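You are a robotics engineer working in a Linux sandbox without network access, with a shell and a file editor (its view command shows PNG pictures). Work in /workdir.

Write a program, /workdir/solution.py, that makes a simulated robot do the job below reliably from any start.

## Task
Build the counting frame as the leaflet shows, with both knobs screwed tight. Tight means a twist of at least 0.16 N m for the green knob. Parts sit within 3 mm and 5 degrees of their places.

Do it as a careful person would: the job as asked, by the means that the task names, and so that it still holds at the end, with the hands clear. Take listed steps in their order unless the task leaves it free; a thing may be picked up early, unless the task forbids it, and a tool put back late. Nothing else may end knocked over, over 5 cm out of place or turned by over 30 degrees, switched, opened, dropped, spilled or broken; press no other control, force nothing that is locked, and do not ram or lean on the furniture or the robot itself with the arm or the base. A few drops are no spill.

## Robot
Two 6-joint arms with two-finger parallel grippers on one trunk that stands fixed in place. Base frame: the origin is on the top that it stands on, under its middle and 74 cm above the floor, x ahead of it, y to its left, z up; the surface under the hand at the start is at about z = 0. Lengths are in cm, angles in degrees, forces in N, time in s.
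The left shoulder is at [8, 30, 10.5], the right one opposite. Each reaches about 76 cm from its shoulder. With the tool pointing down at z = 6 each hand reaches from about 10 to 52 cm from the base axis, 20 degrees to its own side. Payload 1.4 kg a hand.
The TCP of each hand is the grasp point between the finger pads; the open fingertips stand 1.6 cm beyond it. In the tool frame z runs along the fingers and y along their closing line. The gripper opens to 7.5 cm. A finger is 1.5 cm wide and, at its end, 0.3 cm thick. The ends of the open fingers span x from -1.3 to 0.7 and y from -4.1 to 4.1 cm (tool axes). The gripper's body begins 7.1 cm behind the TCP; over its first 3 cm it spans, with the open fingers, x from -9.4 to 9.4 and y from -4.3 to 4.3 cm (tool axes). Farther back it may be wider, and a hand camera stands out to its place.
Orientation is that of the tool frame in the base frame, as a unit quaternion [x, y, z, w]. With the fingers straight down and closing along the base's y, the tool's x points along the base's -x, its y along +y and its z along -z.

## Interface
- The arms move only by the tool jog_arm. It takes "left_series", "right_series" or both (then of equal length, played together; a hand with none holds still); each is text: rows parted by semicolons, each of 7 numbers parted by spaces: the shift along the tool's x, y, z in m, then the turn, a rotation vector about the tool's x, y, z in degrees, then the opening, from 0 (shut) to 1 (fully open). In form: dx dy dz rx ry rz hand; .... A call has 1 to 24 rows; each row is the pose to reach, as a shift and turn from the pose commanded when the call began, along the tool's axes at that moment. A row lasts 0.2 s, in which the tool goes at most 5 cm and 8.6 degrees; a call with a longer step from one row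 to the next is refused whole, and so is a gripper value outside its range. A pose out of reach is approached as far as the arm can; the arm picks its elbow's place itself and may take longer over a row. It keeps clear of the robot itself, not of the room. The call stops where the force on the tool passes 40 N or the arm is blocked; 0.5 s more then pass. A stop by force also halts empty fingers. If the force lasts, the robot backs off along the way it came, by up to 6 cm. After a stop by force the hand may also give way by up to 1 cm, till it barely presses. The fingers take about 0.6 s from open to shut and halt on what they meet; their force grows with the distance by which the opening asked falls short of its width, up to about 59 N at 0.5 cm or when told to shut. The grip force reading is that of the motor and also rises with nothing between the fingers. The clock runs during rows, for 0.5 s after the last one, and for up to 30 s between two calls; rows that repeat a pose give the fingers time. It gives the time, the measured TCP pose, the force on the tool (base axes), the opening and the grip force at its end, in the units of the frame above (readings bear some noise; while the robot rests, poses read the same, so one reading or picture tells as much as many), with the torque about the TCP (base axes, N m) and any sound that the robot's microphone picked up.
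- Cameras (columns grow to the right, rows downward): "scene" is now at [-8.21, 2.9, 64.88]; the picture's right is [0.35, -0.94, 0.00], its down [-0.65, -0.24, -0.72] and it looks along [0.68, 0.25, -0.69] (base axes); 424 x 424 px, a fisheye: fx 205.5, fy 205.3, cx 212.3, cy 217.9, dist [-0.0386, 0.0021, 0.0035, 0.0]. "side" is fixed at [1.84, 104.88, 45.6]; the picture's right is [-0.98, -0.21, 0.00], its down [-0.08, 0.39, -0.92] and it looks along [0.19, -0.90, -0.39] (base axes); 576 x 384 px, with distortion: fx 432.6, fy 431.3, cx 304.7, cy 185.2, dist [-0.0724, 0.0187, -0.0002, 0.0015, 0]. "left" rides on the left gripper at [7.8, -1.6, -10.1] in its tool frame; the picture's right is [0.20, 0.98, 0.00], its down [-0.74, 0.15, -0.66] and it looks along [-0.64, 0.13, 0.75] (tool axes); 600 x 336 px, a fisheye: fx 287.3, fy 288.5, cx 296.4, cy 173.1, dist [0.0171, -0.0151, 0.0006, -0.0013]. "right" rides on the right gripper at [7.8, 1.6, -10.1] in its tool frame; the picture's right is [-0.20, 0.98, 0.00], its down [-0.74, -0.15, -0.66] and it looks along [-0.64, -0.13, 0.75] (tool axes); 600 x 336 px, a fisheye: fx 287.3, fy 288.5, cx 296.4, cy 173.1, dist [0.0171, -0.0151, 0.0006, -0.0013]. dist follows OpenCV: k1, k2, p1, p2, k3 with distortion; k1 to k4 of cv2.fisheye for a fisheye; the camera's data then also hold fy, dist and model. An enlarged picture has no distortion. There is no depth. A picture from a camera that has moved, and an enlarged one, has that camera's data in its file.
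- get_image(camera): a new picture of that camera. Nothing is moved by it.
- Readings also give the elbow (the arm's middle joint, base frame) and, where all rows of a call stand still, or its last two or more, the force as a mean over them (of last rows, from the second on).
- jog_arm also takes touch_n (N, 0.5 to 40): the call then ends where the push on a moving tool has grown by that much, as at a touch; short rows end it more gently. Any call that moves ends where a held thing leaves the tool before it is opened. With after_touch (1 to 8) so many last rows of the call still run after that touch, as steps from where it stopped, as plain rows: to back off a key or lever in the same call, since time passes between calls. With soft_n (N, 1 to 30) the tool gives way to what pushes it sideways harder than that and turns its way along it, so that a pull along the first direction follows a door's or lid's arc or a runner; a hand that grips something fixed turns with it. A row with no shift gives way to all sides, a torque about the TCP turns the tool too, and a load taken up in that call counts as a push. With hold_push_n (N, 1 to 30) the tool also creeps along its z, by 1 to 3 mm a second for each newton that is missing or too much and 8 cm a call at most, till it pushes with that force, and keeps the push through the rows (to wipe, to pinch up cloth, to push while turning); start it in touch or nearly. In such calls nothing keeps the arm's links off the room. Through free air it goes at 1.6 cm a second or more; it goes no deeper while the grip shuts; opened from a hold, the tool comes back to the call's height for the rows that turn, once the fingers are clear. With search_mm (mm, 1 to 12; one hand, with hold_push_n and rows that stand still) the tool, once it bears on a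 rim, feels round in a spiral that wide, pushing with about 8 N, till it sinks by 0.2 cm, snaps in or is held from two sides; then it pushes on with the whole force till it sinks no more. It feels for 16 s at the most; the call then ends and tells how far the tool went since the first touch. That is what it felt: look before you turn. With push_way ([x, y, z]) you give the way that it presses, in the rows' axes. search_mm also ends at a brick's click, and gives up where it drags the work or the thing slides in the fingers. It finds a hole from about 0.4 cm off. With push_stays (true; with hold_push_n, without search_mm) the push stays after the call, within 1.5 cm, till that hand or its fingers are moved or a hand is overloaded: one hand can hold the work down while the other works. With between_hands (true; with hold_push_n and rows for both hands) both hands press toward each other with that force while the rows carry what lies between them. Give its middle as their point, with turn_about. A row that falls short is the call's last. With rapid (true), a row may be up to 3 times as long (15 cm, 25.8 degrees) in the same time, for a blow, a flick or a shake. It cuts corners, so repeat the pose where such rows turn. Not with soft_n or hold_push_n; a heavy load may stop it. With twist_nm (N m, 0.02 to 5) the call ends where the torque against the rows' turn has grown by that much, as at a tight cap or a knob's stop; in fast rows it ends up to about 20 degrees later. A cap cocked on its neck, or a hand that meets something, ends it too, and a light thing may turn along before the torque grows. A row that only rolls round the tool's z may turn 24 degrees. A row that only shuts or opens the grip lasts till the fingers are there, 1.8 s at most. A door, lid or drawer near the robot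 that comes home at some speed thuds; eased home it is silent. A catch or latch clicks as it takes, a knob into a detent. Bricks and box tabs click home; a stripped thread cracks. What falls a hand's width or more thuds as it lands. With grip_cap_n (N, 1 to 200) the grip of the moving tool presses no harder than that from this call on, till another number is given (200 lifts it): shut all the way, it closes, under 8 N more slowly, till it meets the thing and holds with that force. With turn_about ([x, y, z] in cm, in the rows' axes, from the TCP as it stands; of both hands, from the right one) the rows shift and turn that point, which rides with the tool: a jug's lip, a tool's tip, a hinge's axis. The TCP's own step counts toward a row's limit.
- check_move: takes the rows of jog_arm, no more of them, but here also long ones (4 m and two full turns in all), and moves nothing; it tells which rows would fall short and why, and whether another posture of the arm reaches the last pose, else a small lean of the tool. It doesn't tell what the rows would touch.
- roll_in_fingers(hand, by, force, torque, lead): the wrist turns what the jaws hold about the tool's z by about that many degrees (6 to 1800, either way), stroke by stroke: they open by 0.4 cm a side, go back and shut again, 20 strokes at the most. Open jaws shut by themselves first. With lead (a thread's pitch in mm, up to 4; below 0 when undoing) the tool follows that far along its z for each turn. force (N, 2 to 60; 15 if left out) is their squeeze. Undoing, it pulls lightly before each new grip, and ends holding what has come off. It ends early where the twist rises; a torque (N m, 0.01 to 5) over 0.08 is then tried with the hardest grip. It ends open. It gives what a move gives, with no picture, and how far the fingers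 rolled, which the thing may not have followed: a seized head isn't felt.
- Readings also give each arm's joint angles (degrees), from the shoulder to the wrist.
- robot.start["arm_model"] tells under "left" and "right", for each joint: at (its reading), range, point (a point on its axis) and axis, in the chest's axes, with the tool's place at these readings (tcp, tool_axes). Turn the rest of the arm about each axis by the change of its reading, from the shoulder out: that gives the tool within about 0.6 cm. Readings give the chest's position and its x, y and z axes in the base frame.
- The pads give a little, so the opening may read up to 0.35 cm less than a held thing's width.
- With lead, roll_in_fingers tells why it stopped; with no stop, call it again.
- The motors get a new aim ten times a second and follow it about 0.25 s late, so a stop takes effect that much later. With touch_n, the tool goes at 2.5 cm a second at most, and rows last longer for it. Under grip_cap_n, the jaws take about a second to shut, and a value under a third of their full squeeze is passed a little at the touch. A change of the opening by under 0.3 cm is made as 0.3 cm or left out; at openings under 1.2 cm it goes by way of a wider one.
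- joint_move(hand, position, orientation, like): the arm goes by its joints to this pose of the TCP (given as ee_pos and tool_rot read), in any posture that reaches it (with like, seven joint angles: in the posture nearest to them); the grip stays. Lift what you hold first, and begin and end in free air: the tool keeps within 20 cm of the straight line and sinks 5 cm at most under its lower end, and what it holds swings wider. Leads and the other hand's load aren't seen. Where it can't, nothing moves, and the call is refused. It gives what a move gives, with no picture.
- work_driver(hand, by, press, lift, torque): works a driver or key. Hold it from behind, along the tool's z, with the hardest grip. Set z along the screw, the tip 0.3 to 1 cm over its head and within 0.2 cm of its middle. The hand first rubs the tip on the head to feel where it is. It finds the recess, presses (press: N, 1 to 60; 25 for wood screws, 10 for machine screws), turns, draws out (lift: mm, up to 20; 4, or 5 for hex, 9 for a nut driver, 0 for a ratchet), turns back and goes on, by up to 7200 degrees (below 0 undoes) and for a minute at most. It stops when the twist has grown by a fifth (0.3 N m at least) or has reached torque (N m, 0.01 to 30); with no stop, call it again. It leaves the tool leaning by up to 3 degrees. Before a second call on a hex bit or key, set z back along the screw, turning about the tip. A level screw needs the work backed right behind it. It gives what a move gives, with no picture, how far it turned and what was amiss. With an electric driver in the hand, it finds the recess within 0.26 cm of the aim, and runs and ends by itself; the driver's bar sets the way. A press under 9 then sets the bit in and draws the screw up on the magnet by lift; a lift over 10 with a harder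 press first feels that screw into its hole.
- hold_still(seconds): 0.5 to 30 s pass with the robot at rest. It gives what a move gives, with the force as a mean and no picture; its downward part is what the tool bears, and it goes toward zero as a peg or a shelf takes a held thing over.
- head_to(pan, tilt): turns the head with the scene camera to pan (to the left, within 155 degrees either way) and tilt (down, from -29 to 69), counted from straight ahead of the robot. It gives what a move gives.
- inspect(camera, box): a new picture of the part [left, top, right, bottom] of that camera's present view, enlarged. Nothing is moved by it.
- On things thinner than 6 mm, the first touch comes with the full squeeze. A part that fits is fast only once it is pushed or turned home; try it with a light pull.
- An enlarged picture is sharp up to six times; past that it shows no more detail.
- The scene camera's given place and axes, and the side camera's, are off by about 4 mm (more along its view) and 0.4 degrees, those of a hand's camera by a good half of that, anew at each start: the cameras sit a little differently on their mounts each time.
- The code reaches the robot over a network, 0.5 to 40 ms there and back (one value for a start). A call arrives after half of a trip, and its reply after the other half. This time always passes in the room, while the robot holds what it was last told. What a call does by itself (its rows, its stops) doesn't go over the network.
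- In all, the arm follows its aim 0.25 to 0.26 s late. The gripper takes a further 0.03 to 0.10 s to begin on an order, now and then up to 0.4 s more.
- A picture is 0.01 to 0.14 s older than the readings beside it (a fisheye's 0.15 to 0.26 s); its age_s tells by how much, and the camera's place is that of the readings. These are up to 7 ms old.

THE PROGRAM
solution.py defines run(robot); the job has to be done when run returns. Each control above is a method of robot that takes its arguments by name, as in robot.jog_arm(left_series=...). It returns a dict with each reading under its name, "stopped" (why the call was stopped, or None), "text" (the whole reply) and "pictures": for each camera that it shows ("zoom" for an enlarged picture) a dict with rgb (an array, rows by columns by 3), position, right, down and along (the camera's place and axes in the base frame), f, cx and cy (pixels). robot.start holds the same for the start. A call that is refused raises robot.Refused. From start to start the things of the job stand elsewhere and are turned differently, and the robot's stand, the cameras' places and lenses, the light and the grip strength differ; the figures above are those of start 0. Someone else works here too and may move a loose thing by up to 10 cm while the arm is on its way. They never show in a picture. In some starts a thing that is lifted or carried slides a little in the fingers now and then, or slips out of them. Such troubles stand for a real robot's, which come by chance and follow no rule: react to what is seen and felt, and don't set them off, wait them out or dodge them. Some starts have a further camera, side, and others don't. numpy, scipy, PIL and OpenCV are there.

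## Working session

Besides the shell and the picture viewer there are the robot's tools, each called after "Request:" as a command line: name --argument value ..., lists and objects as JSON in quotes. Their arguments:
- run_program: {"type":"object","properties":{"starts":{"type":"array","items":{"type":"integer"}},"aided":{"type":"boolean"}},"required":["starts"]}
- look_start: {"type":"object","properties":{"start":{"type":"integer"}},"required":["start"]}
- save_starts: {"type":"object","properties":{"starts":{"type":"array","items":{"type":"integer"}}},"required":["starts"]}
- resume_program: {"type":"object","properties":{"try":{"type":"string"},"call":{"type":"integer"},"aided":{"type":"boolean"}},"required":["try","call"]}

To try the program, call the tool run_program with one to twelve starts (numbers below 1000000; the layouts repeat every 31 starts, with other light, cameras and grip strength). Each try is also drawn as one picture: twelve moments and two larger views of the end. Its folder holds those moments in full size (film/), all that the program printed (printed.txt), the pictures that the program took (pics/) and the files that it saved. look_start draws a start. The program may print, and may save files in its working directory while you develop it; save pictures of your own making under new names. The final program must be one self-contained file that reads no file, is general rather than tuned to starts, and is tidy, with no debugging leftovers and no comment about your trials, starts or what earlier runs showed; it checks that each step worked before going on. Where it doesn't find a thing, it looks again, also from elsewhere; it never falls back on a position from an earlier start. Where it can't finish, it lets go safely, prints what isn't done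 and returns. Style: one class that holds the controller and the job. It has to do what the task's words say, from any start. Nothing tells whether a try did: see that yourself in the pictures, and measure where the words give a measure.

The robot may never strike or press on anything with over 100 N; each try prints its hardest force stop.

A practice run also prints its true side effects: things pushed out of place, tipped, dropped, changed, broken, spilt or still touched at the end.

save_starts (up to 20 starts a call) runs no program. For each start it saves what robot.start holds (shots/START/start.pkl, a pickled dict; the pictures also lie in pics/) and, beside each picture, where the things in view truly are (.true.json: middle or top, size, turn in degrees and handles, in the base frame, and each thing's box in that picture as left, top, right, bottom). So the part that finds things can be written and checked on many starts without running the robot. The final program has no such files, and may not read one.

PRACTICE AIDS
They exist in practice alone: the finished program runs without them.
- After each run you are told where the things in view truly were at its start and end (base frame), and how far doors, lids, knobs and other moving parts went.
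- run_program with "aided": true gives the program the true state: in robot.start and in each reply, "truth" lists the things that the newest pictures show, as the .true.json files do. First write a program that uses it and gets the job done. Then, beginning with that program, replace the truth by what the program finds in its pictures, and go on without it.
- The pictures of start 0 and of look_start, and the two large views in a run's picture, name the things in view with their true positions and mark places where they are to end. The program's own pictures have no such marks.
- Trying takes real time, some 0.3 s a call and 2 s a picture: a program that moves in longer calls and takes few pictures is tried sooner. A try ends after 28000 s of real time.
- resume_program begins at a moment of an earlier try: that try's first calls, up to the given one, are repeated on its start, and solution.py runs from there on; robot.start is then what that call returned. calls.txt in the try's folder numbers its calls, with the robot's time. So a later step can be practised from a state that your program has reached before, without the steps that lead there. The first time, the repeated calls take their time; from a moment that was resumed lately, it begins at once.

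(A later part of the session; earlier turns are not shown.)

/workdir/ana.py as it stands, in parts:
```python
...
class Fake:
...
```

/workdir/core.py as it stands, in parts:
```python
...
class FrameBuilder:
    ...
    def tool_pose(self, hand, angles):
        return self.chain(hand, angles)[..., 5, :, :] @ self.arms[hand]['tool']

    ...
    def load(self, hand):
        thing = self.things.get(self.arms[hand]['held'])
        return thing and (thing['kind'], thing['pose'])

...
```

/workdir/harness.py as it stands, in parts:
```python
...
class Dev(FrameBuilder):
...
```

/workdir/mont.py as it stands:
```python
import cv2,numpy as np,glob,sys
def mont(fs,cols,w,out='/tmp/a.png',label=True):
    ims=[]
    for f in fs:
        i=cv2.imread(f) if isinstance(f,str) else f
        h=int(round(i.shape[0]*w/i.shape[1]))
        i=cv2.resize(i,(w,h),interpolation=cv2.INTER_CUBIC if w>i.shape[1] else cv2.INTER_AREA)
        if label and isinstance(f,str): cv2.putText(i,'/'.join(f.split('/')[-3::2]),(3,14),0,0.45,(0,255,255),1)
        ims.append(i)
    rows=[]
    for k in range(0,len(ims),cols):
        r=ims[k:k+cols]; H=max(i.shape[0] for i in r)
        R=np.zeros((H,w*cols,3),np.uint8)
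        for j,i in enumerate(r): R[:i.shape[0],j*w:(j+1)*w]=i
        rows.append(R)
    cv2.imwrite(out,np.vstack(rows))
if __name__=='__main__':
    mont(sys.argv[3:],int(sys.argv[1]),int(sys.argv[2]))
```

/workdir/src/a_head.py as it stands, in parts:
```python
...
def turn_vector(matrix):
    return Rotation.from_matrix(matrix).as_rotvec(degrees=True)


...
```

```bash
cd /workdir; cat src/e_plan.py src/f_handle.py src/g_job.py
```

```text
    # ---- Planning ------------------------------------------------------------------------

    def arm_balls(self, hand, angles, opening=None, load=None):
        """Balls (x, y, z, radius) that cover the arm and the hand, the latter with its load (kind, pose in hand)."""
        arm = self.arms[hand]
        links = self.chain(hand, np.reshape(angles, (-1, 6)))
        joints = self.joint_axes(hand, links)[1]
        limbs = []
        for first, second, count, radius in ((0, 1, 2, 5.0), (1, 2, 8, 3.8), (2, 3, 8, 3.6), (3, 4, 3, 3.8)):
            part = np.linspace(0, 1, count)[:, None]
            centres = joints[:, first, None] * (1 - part) + joints[:, second, None] * part
            limbs.append(np.dstack([centres, np.full(centres.shape[:2], radius)]))
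        half = (self.width(hand) if opening is None else opening) / 2
        lens = self.things[hand + ' eye']['pose']
        camera = carry(lens, [0, 0, -1.1])
        balls = [(*camera, 1.9)] + [(-4.4, 0, z, 3.3) for z in (-12, -15, -18)]
        balls += [(*(camera + part * ([-2, 0, -15] - camera)), 1.0) for part in (0.25, 0.45, 0.65)]
        balls += [(x, y, -8.6, 1.6) for x in (-7.8, -4.4, -1.0) for y in (-3.2, 0, 3.2)]
        for side in (-1, 1):
            balls += [(x, side * (half + r), z, r) for x, z, r in (
                (0.25, 1.4, 0.2), (-0.45, 1.4, 0.2), (0.3, 0.4, 0.25), (-1.2, 0.4, 0.25), (0.35, -0.8, 0.35),
                (-0.9, -0.8, 0.35), (-2.1, -0.8, 0.35), (0.2, -2.3, 0.6), (-1.5, -2.3, 0.6), (-3.1, -2.3, 0.6),
                (0, -4.2, 1.0), (-2.1, -4.2, 1.0), (-4.2, -4.2, 1.0), (-0.2, -6.3, 1.3), (-3, -6.3, 1.3),
                (-5.8, -6.3, 1.3), (-8.4, -6.9, 1.2))]
        if load is not None:
            kind, grip = load
            if kind == 'rod':
                balls += [(*carry(grip, [0, 0, z]), 0.5) for z in np.linspace(0.5, ROD_LENGTH - 0.5, 13)]
            elif kind == 'rail':
                balls += [(*carry(grip, [x, y, 0.85]), 0.9) for x in np.linspace(-11, 11, 15) for y in (-0.8, 0.8)]
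            else:
                balls.append((*grip[:3, 3], 1.45))
        balls = np.array(balls)
        centres = carry(links[:, 5] @ arm['tool'], balls[:, :3])
        return np.hstack(limbs), np.dstack([centres, np.broadcast_to(balls[:, 3], centres.shape[:2])])

    def load(self, hand):
        thing = self.things.get(self.arms[hand]['held'])
        return thing and (thing['kind'], thing['pose'])

    def clearance(self, hand, angles, opening=None, load=None, ignore=(), alone=False):
        """For each posture, the least gap to the table, the things on it and the robot itself."""
        def gap(first, second):
            distance = np.linalg.norm(first[:, :, None, :3] - second[:, None, :, :3], axis=3)
            return (distance - first[:, :, None, 3] - second[:, None, :, 3]).min((1, 2))

        limbs, tool = self.arm_balls(hand, angles, opening, load)
        balls = np.hstack([limbs[:, 3:], tool])
        bulk = np.hstack([limbs[:, 3:], tool[:, :16], tool[:, 16::3]])
        gaps = [gap(bulk, MAST[None]) - 1, gap(bulk[:, limbs.shape[1] - 3:], limbs[:, :9]) - 1]
        if 'table' not in ignore:
            gaps.append((balls[..., 2] - balls[..., 3]).min(1))
        other = HANDS[hand == 'left']
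        other_limbs, other_tool = self.arm_balls(other, self.true_angles(other), load=self.load(other))
        gaps.append(gap(bulk, other_limbs[:, :2] if alone else np.hstack([other_limbs, other_tool[:, ::2]])) - 1.5)
        for name, frame, part in self.placed_solids():
            if name not in ignore and self.things[name]['parent'] not in HANDS:
                beyond = np.abs(carry(inverse(frame), balls[..., :3]) - part['middle']) - part['half']
                distance = np.linalg.norm(np.maximum(beyond, 0), axis=2) + np.minimum(beyond.max(2), 0)
                gaps.append((distance - balls[..., 3]).min(1))
        return np.min(gaps, axis=0)

    def subdivide(self, hand, corners, step):
        """Postures along straight joint moves, so that no part of the hand goes much over a step between two."""
        path = []
        for first, second in zip(corners, corners[1:]):
            ends = self.tool_pose(hand, np.linspace(first, second, 5))
            shift = np.linalg.norm(np.diff(ends[:, :3, 3], axis=0), axis=1).sum()
            angle = np.linalg.norm(turn_vector(ends[1:, :3, :3] @ ends[:-1, :3, :3].transpose(0, 2, 1)), axis=1).sum()
            count = int(max(shift, angle / 2.2, np.abs(second - first).max() / 3) / step) + 1
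            path.append(np.linspace(first, second, count + 1)[1:])
        return np.vstack(path)

    def route(self, hand, goal):
        """Corners of a clear way, in joint space, from here to a posture."""
        arm, load, start = self.arms[hand], self.load(hand), self.true_angles(hand)
        ends = np.array([start, goal])
        needs = np.minimum(self.clearance(hand, ends, load=load) - 0.15, 1.5)
        end_points = self.tool_pose(hand, ends)[:, :3, 3]

        def clear(first, second):
            for step in (5.0, 1.2):
                path = self.subdivide(hand, [first, second], step)
                away = np.linalg.norm(self.tool_pose(hand, path)[:, None, :3, 3] - end_points, axis=2)
                need = np.minimum((needs + 0.15 * np.maximum(away - 1, 0)).min(1), 1.5)
                if np.any(self.clearance(hand, path, load=load) < need):
                    return False
            return True

        if clear(start, goal):
            return [start, goal]
        # Otherwise the hand rises at both ends, and further corners are drawn at random.
        nodes, lifts = [start, goal], (3, 6, 10, 14, 18)
        for end, frame in zip(ends, self.tool_pose(hand, ends)):
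            raised = pose(frame[:3, 3] + np.outer(lifts, UP), frame[:3, :3])
            nodes += list(np.clip(self.solve(hand, raised, end)[0], arm['low'] + arm['bias'], arm['high'] + arm['bias']))
        nodes, known = np.array(nodes), {}
        for attempt in range(8):
            if attempt:
                part = self.random.random((25, 1))
                extra = start + part * (goal - start) + [0, -12, -12, -5, 0, 0]
                extra += self.random.normal(size=(25, 6)) * (8 + 3 * attempt) * [1, 1, 1, 1, 0.5, 0.7]
                nodes = np.vstack([nodes, np.clip(extra, arm['low'] + arm['bias'], arm['high'] + arm['bias'])])
            usable = np.append([True, True], self.clearance(hand, nodes[2:], load=load) > max(needs.min(), 0.3))
            lengths = np.linalg.norm((nodes[:, None] - nodes) * [1, 1, 1, 0.7, 0.5, 0.3], axis=2) + 5
            lengths[~usable] = lengths[:, ~usable] = np.inf
            for _ in range(60):
                for (first, second), free in known.items():
                    if not free:
                        lengths[first, second] = lengths[second, first] = np.inf
                before = shortest_path(lengths, indices=1, return_predecessors=True)[1]
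                if before[0] < 0:
                    break
                order = [0]
                while order[-1] != 1:
                    order.append(before[order[-1]])
                for leg in zip(order, order[1:]):
                    if leg not in known:
                        known[leg] = clear(*nodes[list(leg)])
                    if not known[leg]:
                        break
                else:
                    return list(nodes[order])
        raise Trouble(f'no clear way for the {hand} hand')

    def travel(self, hand, goal):
        """Takes the hand, clear of everything, to a tool pose or a posture."""
        if np.ndim(goal) == 2:
            angles, margins = self.solve(hand, goal)
            if margins[0] < -2.5:
                raise Trouble(f'the {hand} hand cannot reach {goal[:3, 3].round(1)}')
            goal = angles[0]
        for _ in range(3):
            corners = self.route(hand, goal)
            step = 2.0 if self.arms[hand]['held'] else 2.8
            path = self.subdivide(hand, corners, step)
            last = path[-2] if len(path) > 1 else corners[0]
            if self.follow(hand, np.vstack([path[:-1], (path[-1] + last) / 2, path[-1]]), rest=2):
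                return
        raise Trouble(f'the {hand} hand was stopped on its way')

    # ---- Choosing grips ------------------------------------------------------------------

    @staticmethod
    def grips(kind):
        """The tool poses, in a part's frame, with which it may be held."""
        heights, tilts = np.array(HANDLING[kind]['grips'], float).T
        return pose(np.outer(heights, UP), tool_rotation(0, tilts)) @ pose(-SEAT)

    def rate(self, hand, poses, opening, ignore):
        """The cost of each row of tool poses, by reach, room and ease. Infinite where it cannot be done."""
        shoulder = self.arms[hand]['points'][0]
        offset = poses[:, 0, :3, 3] - shoulder
        roll = (heading(poses[:, 0, :3, 1]) - 90 - heading(offset) + 180) % 360 - 180
        costs = np.where((np.abs(roll) < 125) & (np.linalg.norm(offset, axis=1) < 70), (roll / 70) ** 2, np.inf)
        margins, gaps = np.full(len(poses), 99.0), np.full(len(poses), 99.0)
        for column in range(poses.shape[1]):
            open_ = np.flatnonzero(np.isfinite(costs))
            if not len(open_):
                return costs
            angles, margin = self.solve(hand, poses[open_, column])
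            margins[open_] = np.minimum(margins[open_], margin)
            gaps[open_] = np.minimum(gaps[open_], self.clearance(hand, angles, opening, None, ignore, alone=True))
            costs[(margins < 0) | (gaps < 0.1)] = np.inf
        return costs + 2 * np.exp(-np.maximum(margins, 0) / 4) + 4 * np.exp(-np.maximum(gaps, 0) / 0.5)

    def holds(self, hand, name, frame, lift):
        """For each grip, the best tool pose that holds a part at a pose and lifts it from there, and its cost."""
        kind = self.things[name]['kind']
        spins = upright([0, 0, 0], np.arange(0.0, 360, 180 if kind == 'rail' else 15))
        tools = frame @ spins @ self.grips(kind)[:, None]
        rows = np.stack([tools, pose(lift * UP) @ tools, tools @ pose([0, 0, -3])], 2)
        costs = self.rate(hand, rows.reshape(-1, 3, 4, 4), HANDLING[kind]['opening'], (name, 'table', 'tray'))
        costs = costs.reshape(tools.shape[:2])
        return tools[np.arange(len(tools)), costs.argmin(1)], costs.min(1)

    def plan(self, name, goal, lift):
        """The cheapest way for one hand to take a part to a pose: cost, hand, and the tool's pose at both ends."""
        best = (np.inf, None, None, None)
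        kind = self.things[name]['kind']
        for hand in HANDS:
            takes, take_costs = self.holds(hand, name, self.where(name), HANDLING[kind]['lift'])
            if np.isfinite(take_costs.min()):
                puts, put_costs = self.holds(hand, name, goal, lift)
                costs = take_costs + put_costs + (np.array(HANDLING[kind]['grips'])[:, 1] / 35) ** 2
                i = costs.argmin()
                if costs[i] < best[0]:
                    best = (costs[i], hand, takes[i], puts[i])
        return best

    # ---- Handling ------------------------------------------------------------------------

    def park(self, hand):
        outward = -105
        posture = np.array([outward, -15, 80, 75, 90, 0.0])
        if np.abs(self.arms[hand]['angles'] - posture).max() > 10:
            self.travel(hand, posture)

    def look(self, hand, points=None):
        """Updates the filter from a hand's camera and then, enlarged round some points, from it and the head's."""
        support = self.track(self.picture(hand))
        if points is not None:
            self.track(self.picture(hand, points))
            self.look_down(points)
        return support

    def look_down(self, points):
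        self.turn_head(np.mean(points, axis=0))
        return self.track(self.picture('scene', points))

    def poise(self, hand, aim, height, spots, within):
        """Lines the hand up at a height over a tool pose, so that the shoulder alone will lower it there.

        The pose is asked of aim after each look; spots are the points of the tool's frame that must be in line.
        Returns the shoulder's angle at that pose and the TCP's way for a degree of it.
        """
        for looks in range(5):
            posture = self.line(hand, aim(), 5)[-1]
            points = carry(self.where(hand), spots)
            lever = np.linalg.norm(self.levers(hand, self.where(hand)[:3, 3])[1])
            raised = posture - SHOULDER * height / lever
            if looks == 4 or looks and self.astray(hand, posture, points) < 1.5 * within:
                return posture[1], lever
            if not looks or np.abs(raised - self.true_angles(hand)).max() > 0.8:
                self.follow(hand, self.subdivide(hand, [self.true_angles(hand), raised], 0.8))
            self.settle(hand, posture, carry(self.where(hand), spots), within)
            self.look(hand, (carry(aim(), spots)[:, None] + [[3, 3, 3], [-3, -3, -3]]).reshape(-1, 3))

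    def take(self, hand, name, tool):
        """Grips a part with the tool at a pose, and lifts it."""
        arm, kind = self.arms[hand], self.things[name]['kind']
        handling = HANDLING[kind]
        self.park(HANDS[hand == 'left'])
        arm['opening'] = handling['opening']
        spot = carry(inverse(self.where(name)) @ tool, SEAT)

        def aim():
            return pose(carry(self.where(name), spot), tool[:3, :3]) @ pose(-SEAT)

        self.travel(hand, aim() @ pose([0, 0, -4.5]))
        self.look(hand)
        angle, _ = self.poise(hand, aim, 0.8, [SEAT], 0.1)
        if self.nod(hand, angle) > 0.2:
            self.nod(hand, angle)
        self.set_opening(hand, 0)
        self.grasped(hand, name)
        self.glide(hand, pose(handling['lift'] * UP) @ self.where(hand), 0.6)
        self.look(hand)

    def grasped(self, hand, name):
        """Enters in the filter that the fingers have shut on a part and centred it."""
        self.arms[hand]['held'] = name
        self.attach(name, hand)
        seat = self.where(hand) @ pose(SEAT)
        spot = carry(inverse(self.where(name)), seat[:3, 3]) * UP
        self.loosen(name, [0.05, 0.5, 0.1, 2, 1, 2], seat)
        kind = self.things[name]['kind']
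        for offset in {'rod': ([0, 0, 0], [0, 0, -10]), 'rail': ([-10, 0, 0], [10, 0, 0], [0, 0, -5])}.get(kind, ([0, 0, 0],)):
            self.pin(name, spot + offset, hand, [0, 0, 0], [FREE, 0.05 + 0.01 * np.linalg.norm(offset), FREE])

    def tool_for(self, hand, goal, plan=None):
        """The tool pose that gives the held part a pose; a round part may turn to suit the planned tool pose."""
        grip = inverse(self.things[self.arms[hand]['held']]['pose'])
        if plan is not None:
            spin = heading(plan[:3, 1]) - heading((goal @ grip)[:3, 1])
            if self.load(hand)[0] == 'rail':
                spin = 180 * round(spin / 180)
            goal = goal @ upright([0, 0, 0], spin)
        return goal @ grip

    def release(self, hand, parent):
        name = self.arms[hand]['held']
        self.attach(name, parent)
        self.arms[hand]['held'] = None
        self.set_opening(hand, HANDLING[self.things[name]['kind']]['opening'])

    def enter(self, hand, goal, plan, spots, depth):
        """Sets the held part onto or into its mate. It first touches at the pose that goal gives."""
        name = self.arms[hand]['held']

        def aim():
            return self.tool_for(hand, goal(), plan)

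        self.travel(hand, pose(1.5 * UP) @ aim())
        self.look(hand)
        for _ in range(3):
            angle, lever = self.poise(hand, aim, 0.9, carry(self.things[name]['pose'], spots), 0.06)
            if self.nod(hand, angle + (depth + 0.3) / lever) < 0.6:
                return
            self.nod(hand, angle - 1.0 / lever)
        raise Trouble(f'the {name} does not go in')

    # ---- The job -------------------------------------------------------------------------

    def on_base(self, x, z):
        return self.where('base') @ pose([x, 0, z])

    def fit_rod(self, name, x):
        _, hand, take, put = self.plan(name, self.on_base(x, HOLE_FLOOR), 3.2)
        self.take(hand, name, take)
        self.enter(hand, lambda: self.on_base(x, PLATE_TOP), put, [[0, 0, 0]], 0.6)
        self.glide(hand, self.tool_for(hand, self.on_base(x, HOLE_FLOOR - 0.1), put), 0.3)
        self.release(hand, 'base')
        self.put(name, 'rod', pose([x, 0, HOLE_FLOOR]), [0.03, 0.03, 0.03, 0.7, 0.7, 0], 'base')
        self.glide(hand, self.where(hand) @ pose([0, 0, -3]))
        self.look(hand)

    def thread_bead(self, name, rod, count):
        def over_rod(height):
            return pose(carry(self.where(rod), [0, 0, ROD_LENGTH + height]))

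        _, hand, take, put = self.plan(name, over_rod(0), 2.8)
        self.take(hand, name, take)
        self.enter(hand, lambda: over_rod(BEAD_HEIGHT / 2), put, [[0, 0, -BEAD_HEIGHT / 2]], 0.7)
        self.glide(hand, self.tool_for(hand, over_rod(-0.8), put), 0.4)
        self.release(hand, 'base')
        x = self.things[rod]['pose'][0, 3]
        self.put(name, self.things[name]['kind'], pose([x, 0, PLATE_TOP + (count + 0.5) * BEAD_HEIGHT]), [0.1, 0.1, 0.05, 0, 0, 0], 'base')
        self.loosen(rod, [0, 0, 0, 0.7, 0.7, 0])
        self.glide(hand, self.where(hand) @ pose([0, 0, -3]))
        self.look(hand)
```

```bash
cd /workdir; cat harness.py solution.py t14.py ana.py build.sh
```

```text
"""development aids: logging, truth, overlays"""
import sys, time, pickle, json, os
sys.path.insert(0,'/workdir')
from core import *
import core
np.set_printoptions(precision=2,suppress=True,linewidth=170)
class Link:
    def __init__(s,robot):
        s._r=robot; s.start=robot.start; s.Refused=robot.Refused; s.n=0; s.log=[]; s.truth=robot.start.get('truth'); s.t=0
    def __getattr__(s,name):
        def call(**k):
            r=getattr(s._r,name)(**k); s.n+=1
            if r.get('truth'): s.truth=r['truth']
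            s.t=r.get('t',s.t)
            s.log.append((s.n,name,k,{a:b for a,b in r.items() if a not in('pictures',)}))
            if name in('jog_arm','joint_move','roll_in_fingers'):
                extra=[l for l in r['text'].split('\n') if not l.startswith(('left_','right_','chest','head','t:','truth')) and 'allow a turn' not in l and 'mean' not in l]
                if extra or r['stopped']: print(f'  [{s.n}] !!',r['stopped'],extra)
            return r
        return call
class Dev(FrameBuilder):
    shots=True
    def __init__(s,robot,resume=None):
        link=robot if isinstance(robot,Link) else Link(robot)
        if resume:
            d=pickle.load(open(resume,'rb')); link.n=d.pop('_n'); s.__dict__.update(d); s.robot=link
        else: super().__init__(link)
    def checkpoint(s,tag):
        d={k:v for k,v in s.__dict__.items() if k!='robot'}; d['_n']=s.robot.n
        pickle.dump(d,open(f'ck_{s.robot.n}.pkl','wb')); print(f'== {tag}: call {s.robot.n} t={s.robot.t}')
    def save(s): pickle.dump(s.robot.log,open('log.pkl','wb'))
    def overlay(s,view,names=None):
        im=np.clip(view['rgb'][:,:,::-1],0,255).astype(np.uint8).copy()
        e=s.outline(view,names or [n for n in s.things if n in s.slots])
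        for u in s.project(view,s.where(view['eye']+' eye'),e['points']): cv2.circle(im,tuple(int(x) for x in np.round(u*8)),6,(255,0,255),-1,cv2.LINE_AA,3)
        return im
    def track(s,view,names=None,**k):
        if getattr(s,'dump',False):
            pickle.dump({k:v for k,v in s.__dict__.items() if k!='robot'}|{'_n':s.robot.n,'_names':names,'_view':{k:(v.astype(np.uint8) if k=='rgb' else v) for k,v in view.items() if k in('rgb','eye','given','focal','centre','fisheye')}},open(f'tr_{s.robot.n:04d}.pkl','wb'))
        r=super().track(view,names,**k)
        if s.shots: cv2.imwrite(f'ov_{s.robot.n:04d}_{view["eye"]}.jpg',s.overlay(view,names),[1,88])
        return r
    def from_truth(s,tr,noise=0):
        cnt={}; rods=[]; beads=[]
        for t in tr:
            n=t['name']; c=np.array(t['centre'],float); y=t['yaw']
            if 'base' in n: s.put('base','base',upright([c[0],c[1],0],y),[.1,.1,0,0,0,.5])
            elif 'rail' in n: s.put('rail','rail',upright([c[0],c[1],0],y),[.1,.1,0,0,0,.5])
            elif 'tray' in n: pass
            elif 'rod' in n: rods.append((c,y))
            else:
                k='knob' if 'knob' in n else n.split()[0]; cnt[k]=cnt.get(k,0)+1
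                s.put(f'{k} {cnt[k]}',k,upright(c),[.1,.1,0,0,0,0])
                if k!='knob': beads.append((c,y))
        if beads: m=np.mean([c for c,y in beads],0); s.put('tray','tray',upright([m[0],m[1],0],beads[0][1]),[0]*6)
        m=np.mean([c for c,y in rods],0); s.put('holder','holder',upright([m[0],m[1],0],heading(rods[-1][0]-rods[0][0])),[0]*6)
        for i,(c,y) in enumerate(rods): s.put(f'rod {i+1}','rod',upright([c[0],c[1],.5]),[.3,.3,0,2,2,0])
    def true_of(s,name):
        w=s.where(name); kind=s.things[name]['kind']; key={'base':'base','rail':'rail','rod':'rod','knob':'knob'}.get(kind,kind)
        c=carry(w,{'base':[0,0,9.3],'rail':[0,0,.85],'rod':[0,0,8]}.get(kind,[0,0,0]))
        ts=[t for t in s.robot.truth or [] if key in t['name']]
        if not ts: return None
        t=min(ts,key=lambda t:np.linalg.norm(c-t['centre']))
        return f"{name}: true {t['centre']} yaw {t['yaw']} tilt {t['tilt']} | est-true {c-t['centre']} lean {lean(w):.1f}"

class T(Dev):
    """prints what happens"""
    focus='base'
    def track(s,view,names=None):
        e=view['eye']; h=getattr(s,'hand','left'); n=s.focus; held=s.arms[h]['held']
        def rel():
            if held: return carry(s.where(held),[0,0,0])-s.where('base')[:3,3]
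            return s.where(h)[:3,3]-carry(s.where(n),[0,0,13] if 'rod' in n else [0,0,0])
        a=rel(); sup=super().track(view,names)
        print(f'  [{s.robot.n}] see {e} f{view["focal"][0]:.0f} moved',rel()-a,{k:(round(a,2),b) for k,(a,b) in sup.items() if k in(n,'base') or 'finger' in k})
        return sup
    def err(s,hand,goal):
        w=s.where(hand); return f'{w[:3,3]-goal[:3,3]} rot {turn_vector(w[:3,:3]@goal[:3,:3].T)}'
    def settle(s,hand,posture,points,within):
        n=s.robot.n; e=s.astray(hand,posture,points); super().settle(hand,posture,points,within); print(f'  [{s.robot.n}] settle x{s.robot.n-n} {e:.2f} -> {s.astray(hand,posture,points):.2f}',posture-s.true_angles(hand))
    def nod(s,hand,angle):
        a=s.true_angles(hand); r=super().nod(hand,angle); print(f'  [{s.robot.n}] nod short {r:.2f}',s.true_angles(hand)-a,'F',s.reading[hand+'_wrist_force']); return r
    def glide(s,hand,goal,*a,**k):
        r=super().glide(hand,goal,*a,**k); print(f'  [{s.robot.n}] glide',s.err(hand,goal),'F',s.reading[hand+'_wrist_force']); return r
    def travel(s,hand,goal):
        t=time.time(); super().travel(hand,goal); print(f'  [{s.robot.n}] travel',hand,s.err(hand,goal) if np.ndim(goal)==2 else '',s.arms[hand]['angles'].round(),round(time.time()-t,1))
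    def take(s,hand,name,tool):
        s.hand=hand; s.focus=name; print('TAKE',hand,name,tool[:3,3],'tilt',round(180-lean(tool))); super().take(hand,name,tool); print('  width',s.width(hand),'grip',s.things[name]['pose'][:3,3],s.true_of(name))
    def poise(s,hand,*a):
        r=super().poise(hand,*a); print('  poised',s.true_of(s.focus),'|',(s.true_of('base') or '').split('|')[-1]); return r
import sys; sys.path.insert(0,'/workdir')
from harness import *
def run(robot):
    d=T(robot); d.from_truth(robot.start['truth']); t=time.time()
    for h in HANDS:
        d.track(d.picture(h),[h+' finger+',h+' finger-']); d.look(h)
    try:
        for i,(c,n,x) in enumerate(ROWS):
            d.fit_rod(f'rod {i+1}',x); print(d.true_of(f'rod {i+1}')); d.checkpoint('rod')
        for i,(c,n,x) in enumerate(ROWS):
            for k in range(n):
                d.thread_bead(f'{c} {k+1}',f'rod {i+1}',k); print(d.true_of(f'{c} {k+1}'),d.true_of(f'rod {i+1}')); d.checkpoint('bead')
    finally:
        d.save(); print('time',time.time()-t)
from harness import *
from ana import Fake
from mont import mont
import glob
def loadpic(f):
    p=json.load(open(f[:-4]+'.json')); p['rgb']=cv2.imread(f)[:,:,::-1].copy(); return p
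def fit(run,st,last=9999):
    s0=pickle.load(open(f'shots/{st}/start.pkl','rb')); log=pickle.load(open(run+'/log.pkl','rb')); out=[]
    tr=json.load(open(f'shots/{st}/pics/000_scene.true.json'))['things']
    for h in HANDS:
        gi=[i for i,l in enumerate(log) if l[1]=='get_image' and l[2]['camera']==h]; fs=sorted(glob.glob(f'{run}/pics/*_{h}.png'))[1:]
        b=Dev(Fake(s0)); b.shots=False; b.track(b.make_view(h,s0['pictures'][h]),[h+' finger+',h+' finger-']); qlast=None
        for i,f in zip(gi,fs):
            if log[i][0]>last: break
            rs=[l[3] for l in log[:i] if 't' in l[3]]; b.take_reading(rs[-1] if rs else s0)
            q=b.arms[h]['angles']
            if qlast is not None and np.abs(q-qlast).max()<4: continue
            qlast=q; b.from_truth(tr)
            for n in b.named('rod'): b.things[n]['kind']='eye'
            for n in list(b.things):
                if n in b.slots and 'eye' not in n: b.reserve(n,[.04,.04,0,0,0,.3 if n in('base','rail') else 0])
            v=b.make_view(h,loadpic(f)); best=None
            for rep in range(2):
                b.reserve((h,'bias'),[2.5]*6); b.arms[h]['bias']=np.zeros(6); b.arms[h]['play']=np.zeros(6); b.reserve((h,'play'),[0]*6); m=b.things[h+' eye']['pose'].copy(); b.reserve(h+' eye',[0]*6)
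                sup=b.track(v); b.reserve((h,'bias'),[1]*6); sup=b.track(v)
                sc=sum(a*n for a,n in sup.values())/max(1,sum(n for a,n in sup.values()))
                if best is None or sc>best[0]: best=(sc,b.arms[h]['bias'].copy(),b.where(h),b.cov[np.ix_(b.slots[h,'bias'],b.slots[h,'bias'])].copy())
            sc,bias,T1,C=best; T0=b.tool_pose(h,q)
            out.append((h,log[i][0],q,bias,C,sc))
            print(h[0],'%3d'%log[i][0],q.round(),'sup %.2f'%sc,'bias',bias,'sd',np.sqrt(np.diag(C)).round(1),'dTCP',T1[:3,3]-T0[:3,3],'rot(tool)',turn_vector(T0[:3,:3].T@T1[:3,:3]))
    return out
if __name__=='__main__':
    o=fit(sys.argv[1],int(sys.argv[2]),int(sys.argv[3])); pickle.dump(o,open(sys.argv[1]+'/fit.pkl','wb'))
from harness import *
class Fake:
    class Refused(Exception): pass
    def __init__(s,st): s.start=st
def replay(run,st):
    s0=pickle.load(open(f'shots/{st%31}/start.pkl','rb')); log=pickle.load(open(run+'/log.pkl','rb'))
    b=FrameBuilder(Fake(s0)); out=[]
    for n,name,k,r in log:
        if name!='jog_arm': continue
        for h in HANDS:
            if h+'_series' in k:
                arm=b.arms[h]; rows=np.array([[float(x) for x in row.split()] for row in k[h+'_series'].split(';')])
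                cmds=arm['command']@pose(rows[:,:3]*100,turn(rows[:,3:6])); q0=arm['angles'].copy()
                c0=b.solve(h,arm['command'],q0)[0][0]
                b.take_reading(r); arm['command']=cmds[-1] if not r['stopped'] else b.read_pose(h)
                qc=b.solve(h,cmds[-1],arm['angles'])[0][0]
                out.append(dict(n=n,h=h,q0=q0,q=arm['angles'].copy(),c0=c0,c=qc,rows=len(rows),raw=np.array(r[h+'_joint angles'])[JOINTS],fk=b.tool_pose(h,np.array(r[h+'_joint angles'])[JOINTS]),rp=b.read_pose(h)))
    return out
if __name__=='__main__':
    o=replay(sys.argv[1],int(sys.argv[2]))
    for x in o[int(sys.argv[3]):int(sys.argv[4])]:
        print('%3d %s %2d'%(x['n'],x['h'][0],x['rows']),'dc',' '.join('%6.2f'%v for v in x['c']-x['c0']),'| dq',' '.join('%6.2f'%v for v in x['q']-x['q0']),'| c-q',' '.join('%5.2f'%v for v in x['c']-x['q']))
    print('fk-read',np.abs([x['fk'][:3,3]-x['rp'][:3,3] for x in o]).max(0),np.mean([turn_vector(x['fk'][:3,:3].T@x['rp'][:3,:3]) for x in o if x['h']=='left'],0))
#!/bin/bash
cd /workdir; cat src/[a-y]_*.py > core.py; python3 -c "import core"
```

```bash
cd /workdir; ls runs; cat > t15.py <<'EOF'
from harness import *
from ana import Fake
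for run,st in (('runs/013_start0',0),('runs/006_start7',7)):
    o=pickle.load(open(run+'/fit.pkl','rb'))
    s0=pickle.load(open(f'shots/{st}/start.pkl','rb')); b=Dev(Fake(s0))
    print(run)
    for h,n,q,bias,C,sc in o:
        T0=b.tool_pose(h,q); T1=b.tool_pose(h,q+bias)
        print(h[0],'%3d'%n,q.round(),'sup %.2f'%sc,'TCP',T0[:3,3].round(1),'d',T1[:3,3]-T0[:3,3],'rotW',turn_vector(T1[:3,:3]@T0[:3,:3].T),'bias',bias.round(1))
EOF
python3 t15.py
```

```text
003_start3
004_start0
004_start6
004_start9
005_start3
006_start11
006_start3
006_start7
007_start3
008_start3
009_start0
010_start3
010_start7
011_start3
012_start3
012_start7
012_start9
013_start0
runs/013_start0
l   1 [ 1. 25. 76. 79. 89.  1.] sup 0.76 TCP [39.8 29.3 11.5] d [-0.16 -0.08  0.1 ] rotW [-2.39  3.62  4.27] bias [-1.4  3.1 -4.   4.4 -2.5  2.7]
l   8 [44. 12. 77. 63. 91. -5.] sup 0.86 TCP [34.6  3.  19.5] d [-0.53  1.45 -1.16] rotW [1.05 4.72 2.76] bias [-2.   0.4  1.   2.7 -1.9  1.7]
l  11 [45. 12. 83. 54. 92. -3.] sup 0.72 TCP [35.4  1.2 16.9] d [ 0.14 -0.09 -2.28] rotW [1.25 2.72 1.23] bias [-0.4  2.5  1.1 -0.8 -0.5  1.2]
l  30 [45. 15. 75. 60. 91. -4.] sup 0.84 TCP [35.7  0.9 19.3] d [-0.41  0.93 -0.74] rotW [2.08 1.44 0.12] bias [-0.3 -0.1  1.1  1.5  0.3 -0.4]
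l  32 [72.  8. 83. 59. 88. -8.] sup 0.63 TCP [18.1 -6.5 19.4] d [ 0.2   2.34 -1.89] rotW [3.92 3.76 2.8 ] bias [-2.5 -0.9  4.   1.8 -1.8  1.3]
l  67 [ 48.  18.  66.  64.  86. -15.] sup 0.57 TCP [34.6 -2.2 21.2] d [-0.49  1.39 -1.28] rotW [1.91 4.6  2.05] bias [-1.6  0.5  0.9  3.  -1.6  1.5]
l  71 [ 49.  20.  72.  56.  86. -14.] sup 0.74 TCP [35.4 -3.6 17.7] d [-0.41  1.47 -1.31] rotW [1.96 4.32 2.18] bias [-1.5  0.5  0.9  2.8 -1.3  1.5]
l  84 [ 49.  23.  63.  63.  86. -14.] sup 0.77 TCP [35.4 -3.7 19.7] d [-0.39  1.41 -1.06] rotW [1.73 4.02 2.58] bias [-1.4  0.3  0.9  2.7 -1.1  1.9]
l  86 [68.  0. 90. 60. 94.  2.] sup 0.63 TCP [19.8 -2.1 20. ] d [ 0.06  2.05 -1.71] rotW [3.39 3.97 2.41] bias [-2.6 -0.4  2.9  2.2 -2.1  0.9]
l  92 [69. -1. 94. 56. 94.  3.] sup 0.61 TCP [19.7 -2.3 19.2] d [-0.1   1.95 -1.66] rotW [3.5  3.92 2.3 ] bias [-2.2 -0.2  2.4  2.6 -1.9  1.2]
l 148 [-47. -11. 125.  41.  90.  -6.] sup 0.70 TCP [24.5 50.7  8. ] d [ 0.92 -1.2  -1.23] rotW [-5.49 -0.7   3.74] bias [ 0.9  3.2 -0.5  0.7 -2.1  5.9]
l 152 [-47.  -6. 130.  30.  91.  -6.] sup 0.57 TCP [25.5 52.   4.4] d [ 0.99 -1.15 -1.29] rotW [-5.96 -0.78  3.31] bias [ 0.6  4.  -1.5  1.2 -2.6  5.5]
l 165 [-47.  -7. 125.  38.  91.  -6.] sup 0.55 TCP [25.2 51.7  6.7] d [ 1.11 -1.22 -1.29] rotW [-5.38 -0.8   3.47] bias [ 1.1  3.5 -0.8  0.7 -2.3  5.8]
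l 168 [72. 17. 66. 73. 90. -6.] sup 0.54 TCP [18.3 -7.  21. ] d [ 0.12  2.45 -1.32] rotW [3.9  3.71 2.95] bias [-2.4 -1.4  4.   2.2 -1.9  1.4]
l 172 [73. 15. 70. 69. 90. -6.] sup 0.54 TCP [18.1 -7.3 20.7] d [-0.01  2.41 -1.47] rotW [3.97 3.62 2.44] bias [-2.1 -1.4  4.   2.2 -1.9  1.2]
l 206 [-49. -29. 136.  52. 104.  36.] sup 0.65 TCP [17.9 46.   8.3] d [ 1.28 -1.2  -1.33] rotW [-5.3  -1.26  3.16] bias [ 1.8  4.   0.1  0.4 -2.6  6.3]
r   3 [ 1. 26. 74. 81. 89.  1.] sup 0.73 TCP [ 39.9 -29.4  12.1] d [-0.4   0.23  0.35] rotW [0.4  0.23 0.89] bias [ 0.3 -0.7  0.3  0.7 -0.4 -0.6]
r 112 [38.  8. 84. 67. 88. -7.] sup 0.70 TCP [33.3 -8.2 18. ] d [-0.07 -0.82 -1.01] rotW [-2.22  2.38  1.01] bias [-1.   1.5  0.1  1.8 -0.4 -1.9]
r 115 [39.  8. 91. 57. 88. -5.] sup 0.67 TCP [34.4 -7.1 15.1] d [-0.09 -0.81 -0.85] rotW [-2.37  2.33  1.13] bias [-0.8  1.7 -0.7  2.4 -0.4 -2. ]
r 124 [39. 10. 82. 65. 88. -5.] sup 0.70 TCP [34.4 -7.  17.5] d [-0.01 -0.95 -0.77] rotW [-2.2   2.22  0.99] bias [-1.1  1.4 -0.5  2.3 -0.4 -2.1]
r 126 [66. 11. 80. 66. 87. -7.] sup 0.61 TCP [21.   3.7 17.9] d [ 0.21 -1.37 -1.38] rotW [-4.03  0.59  0.81] bias [-0.7  0.7  1.7  1.6  0.5 -1.9]
r 137 [66.  9. 84. 62. 87. -7.] sup 0.58 TCP [20.9  3.9 17.4] d [ 0.01 -1.29 -1.4 ] rotW [-3.91  0.4   1.16] bias [-0.4  0.5  1.9  1.5  0.6 -1.9]
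runs/006_start7
l   7 [ 21. -45. 141.  56.  99.  19.] sup 0.70 TCP [21.4 25.2  9.6] d [-0.18 -0.29 -0.  ] rotW [-0.84 -2.47 -2.28] bias [ 1.  -3.3  1.7 -1.1 -0.5 -1.2]
l   9 [ 14. -17. 131.  52.  93.   2.] sup 0.70 TCP [26.6 25.8  7.1] d [-0.09 -0.21 -0.13] rotW [-0.94 -2.28 -1.73] bias [ 0.3 -2.6  2.2 -2.2 -0.7 -1.3]
l  11 [ 15. -21. 130.  58.  91. -13.] sup 0.71 TCP [24.4 26.6  8.4] d [ 0.05 -0.17 -0.16] rotW [-0.77 -2.06 -1.34] bias [ 0.3 -2.1  1.7 -1.9 -0.5 -1. ]
l  13 [-43. -46. 129.  82.  66. -87.] sup 0.73 TCP [17.1 36.7 14.1] d [0.12 0.39 0.26] rotW [ 1.69 -3.17 -0.94] bias [-4.  -1.7  0.6 -0.2 -2.4 -4.9]
l  15 [  9. -15. 113.  81.  91.  36.] sup 0.80 TCP [22.5 24.9 14.5] d [-0.19 -0.12 -0.24] rotW [-1.1  -2.7  -1.56] bias [ 0.1 -2.9  2.3 -2.3 -0.7 -1.4]
l  17 [ -4. -41. 134.  64.  83.   3.] sup 0.75 TCP [21.1 28.8 11.6] d [-0.12 -0.13 -0.08] rotW [ 0.13 -2.77 -1.38] bias [ 0.2 -3.1  1.7 -1.2 -0.6 -1.1]
l  19 [ 19. -12. 127.  54.  90. -23.] sup 0.68 TCP [27.  24.8  6.9] d [-0.11 -0.24 -0.12] rotW [-1.36 -1.67 -1.32] bias [ 0.2 -2.1  1.9 -1.8 -1.  -1. ]
l  21 [ 19. -26. 129.  60.  95.   4.] sup 0.70 TCP [23.6 25.2 10.3] d [-0.12 -0.25 -0.16] rotW [-0.98 -2.01 -1.84] bias [ 0.5 -2.5  1.9 -1.8 -0.7 -1.2]
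l  23 [ 10. -15. 121.  68.  90. -38.] sup 0.77 TCP [25.6 29.4 11. ] d [ 0.01 -0.23 -0.18] rotW [-1.49 -2.16 -1.57] bias [-0.2 -2.4  1.9 -2.  -1.3 -1.6]
l  25 [  5. -23. 127.  62.  88. -49.] sup 0.78 TCP [26.2 31.  10.7] d [-0.02 -0.17 -0.04] rotW [-1.03 -2.22 -1.68] bias [-0.4 -2.4  1.7 -1.5 -1.4 -1.8]
l  27 [ 13. -22. 129.  58.  93.  36.] sup 0.76 TCP [25.1 23.7  9.5] d [-0.22 -0.15 -0.13] rotW [-0.91 -2.43 -1.92] bias [ 0.2 -2.9  2.3 -2.1 -0.8 -1.6]
l  29 [  3. -37. 136.  59.  87. -41.] sup 0.69 TCP [23.6 31.2 10.3] d [ 0.04 -0.15  0.09] rotW [-0.51 -2.16 -1.74] bias [-0.4 -2.3  1.1 -0.9 -1.3 -1.8]
l  31 [ 29. -40. 120.  83.  95.  62.] sup 0.73 TCP [16.6 21.5 17. ] d [-0.57 -0.3  -0.16] rotW [-1.3  -2.09 -2.15] bias [ 2.3 -3.   1.7 -1.2 -0.   0.2]
l  33 [  7. -11. 111.  81.  90.   8.] sup 0.75 TCP [23.2 27.5 14.2] d [-0.16 -0.2  -0.32] rotW [-1.32 -2.64 -1.4 ] bias [ 0.1 -2.8  2.5 -2.4 -1.  -1.3]
l  36 [ 25. -26. 104.  80.  75. -58.] sup 0.57 TCP [23.9 20.9 21.7] d [-0.09 -0.37  0.54] rotW [-0.29 -1.47 -1.07] bias [ 1.5 -0.6 -0.6 -0.3  0.5  0.2]
l  38 [ 43. -20.  97.  83.  81. -54.] sup 0.61 TCP [22.4 16.1 22.8] d [-0.31 -0.66  0.1 ] rotW [-1.39 -0.91 -1.54] bias [ 1.5 -1.   0.7 -1.4 -0.4  0.1]
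l  40 [ 64. -22.  98.  83.  91.  -3.] sup 0.67 TCP [14.8 13.1 22.9] d [-0.77 -0.53 -0.12] rotW [-1.23 -0.79 -1.87] bias [ 3.1 -1.1  1.3 -1.5  0.7  1.1]
l  42 [ 72. -19.  97.  83.  94.  49.] sup 0.72 TCP [10.7  8.9 22.4] d [-0.96 -0.46 -0.27] rotW [-1.06 -0.83 -1.72] bias [ 3.4 -0.9  1.5 -1.7  1.   1.4]
l  44 [ 52. -13.  92.  85.  88. -19.] sup 0.63 TCP [20.  13.5 22.5] d [-0.63 -0.55 -0.14] rotW [-1.36 -1.12 -1.45] bias [ 2.3 -1.6  1.8 -1.9  0.3  0.8]
l  46 [ 63. -14.  92.  85.  92.  14.] sup 0.71 TCP [15.2 10.7 22.5] d [-0.79 -0.49 -0.22] rotW [-1.34 -0.73 -1.92] bias [ 2.6 -1.3  1.7 -1.9  0.3  0.6]
l  48 [ 51. -21.  96.  85.  87. -23.] sup 0.62 TCP [18.9 15.6 23.3] d [-0.62 -0.5  -0.04] rotW [-1.39 -1.29 -1.41] bias [ 2.7 -1.8  1.5 -1.7  0.6  1.1]
l  50 [ 35. -25.  99.  85.  80. -52.] sup 0.62 TCP [21.9 19.4 23.2] d [-0.4  -0.5   0.08] rotW [-1.34 -1.63 -1.06] bias [ 2.  -1.9  1.4 -1.7  0.2  0.9]
l  52 [ 73. -18.  96.  83.  97.  42.] sup 0.70 TCP [11.5  9.1 22.5] d [-0.97 -0.46 -0.26] rotW [-0.93 -0.62 -1.9 ] bias [ 3.2 -0.8  1.3 -1.5  0.8  1.1]
l  54 [ 48.  -4.  85.  85.  88. -43.] sup 0.67 TCP [25.4 12.5 22.3] d [-0.48 -0.76  0.01] rotW [-1.02 -0.78 -1.06] bias [ 1.9 -0.7  0.8 -1.4  0.1  0.8]
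l  56 [ 64. -23.  99.  82.  93.  18.] sup 0.70 TCP [13.6 12.7 22.7] d [-0.81 -0.43 -0.15] rotW [-1.18 -0.92 -1.87] bias [ 3.3 -1.3  1.4 -1.5  0.9  1.2]
l  58 [ 59. -22.  99.  83.  91.  18.] sup 0.72 TCP [14.8 13.2 22.4] d [-0.79 -0.45 -0.15] rotW [-1.37 -1.36 -1.8 ] bias [ 3.4 -1.7  1.7 -1.8  1.1  1.3]
l  60 [ 39. -20.  98.  84.  82. -21.] sup 0.68 TCP [20.4 17.5 22.1] d [-0.38 -0.39 -0.04] rotW [-1.53 -1.66 -1.35] bias [ 1.5 -2.1  1.7 -1.9 -0.1  0.2]
l  62 [ 31. -24. 100.  84.  78. -46.] sup 0.61 TCP [22.1 20.1 22.5] d [-0.24 -0.46  0.09] rotW [-1.12 -1.6  -1.48] bias [ 1.4 -1.6  1.1 -1.4 -0.1 -0. ]
r  66 [ 44. -12.  92.  84.  89. -40.] sup 0.61 TCP [ 24.3 -15.9  22.5] d [-0.57 -0.02 -0.04] rotW [ 1.04 -0.49 -1.96] bias [ 0.9 -1.7  1.5 -0.9  0.4  2.8]
r  68 [ 34. -38. 104.  85.  87. -51.] sup 0.60 TCP [ 19.9 -23.6  23.9] d [-0.66 -0.23  0.1 ] rotW [ 1.63 -1.08 -1.61] bias [ 0.9 -2.5  0.9 -0.3  0.6  2.6]
r  70 [ 42. -30. 104.  85.  88. -23.] sup 0.59 TCP [ 18.3 -20.5  21.8] d [-0.57  0.05 -0.2 ] rotW [ 0.92 -0.82 -1.47] bias [ 2.  -2.   1.6 -0.9  1.1  3.2]
r  72 [ 66. -21. 101.  85.  92.  46.] sup 0.67 TCP [ 11.3 -11.5  21.5] d [-0.67  0.27 -0.42] rotW [ 0.22 -1.   -1.49] bias [ 3.4 -0.9  1.6 -1.   2.2  4.4]
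r  74 [ 66. -11.  93.  85.  95.  66.] sup 0.68 TCP [13.5 -6.8 21.7] d [-0.69  0.45 -0.33] rotW [ 0.31 -0.64 -1.47] bias [ 2.6 -0.4  1.2 -0.9  1.4  3.9]
r  76 [ 31. -17.  96.  85.  86. -58.] sup 0.63 TCP [ 26.1 -20.9  22.3] d [-0.38 -0.2   0.43] rotW [ 0.54 -0.52 -1.95] bias [ 0.2 -1.  -0.3  0.4  0.4  2.1]
r  78 [ 36. -34. 104.  85.  86. -48.] sup 0.60 TCP [ 20.2 -22.2  23.4] d [-0.59 -0.14 -0.11] rotW [ 1.29 -0.7  -1.5 ] bias [ 0.9 -2.2  1.4 -0.7  0.5  2.4]
r  80 [ 32. -23. 102.  81.  84. -59.] sup 0.59 TCP [ 24.7 -20.6  21.7] d [-0.5  -0.52  0.55] rotW [ 0.42 -0.11 -1.78] bias [-0.5 -1.  -0.7  1.3  0.2  1.3]
r  84 [ 26. -25. 102.  83.  80. -66.] sup 0.59 TCP [ 24.5 -22.4  22.3] d [-0.4  -0.31  0.19] rotW [ 0.84 -0.6  -2.13] bias [-0.3 -1.6  0.6 -0.2  0.2  1.9]
r  86 [ 19. -22. 100.  84.  78. -78.] sup 0.61 TCP [ 26.6 -23.5  21.9] d [-0.3  -0.28 -0.04] rotW [ 0.99 -0.57 -1.72] bias [-0.8 -1.6  1.3 -0.8 -0.4  1.1]
r  88 [ 37. -23. 100.  84.  86. -47.] sup 0.61 TCP [ 22.5 -19.9  22.2] d [-0.67 -0.05 -0.13] rotW [ 1.04 -0.8  -1.32] bias [ 1.2 -2.3  1.8 -1.   0.6  2.5]
r  90 [ 32. -24. 100.  84.  85. -55.] sup 0.60 TCP [ 23.8 -21.5  22.4] d [-0.6  -0.13  0.02] rotW [ 0.86 -0.81 -2.05] bias [ 0.9 -2.   1.3 -0.6  0.8  2.9]
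r  92 [ 65. -25. 101.  84.  95.  43.] sup 0.67 TCP [ 12.3 -12.4  22.5] d [-0.84  0.33 -0.36] rotW [ 0.63 -0.8  -1.33] bias [ 4.2 -1.1  1.6 -0.9  2.4  5. ]
```

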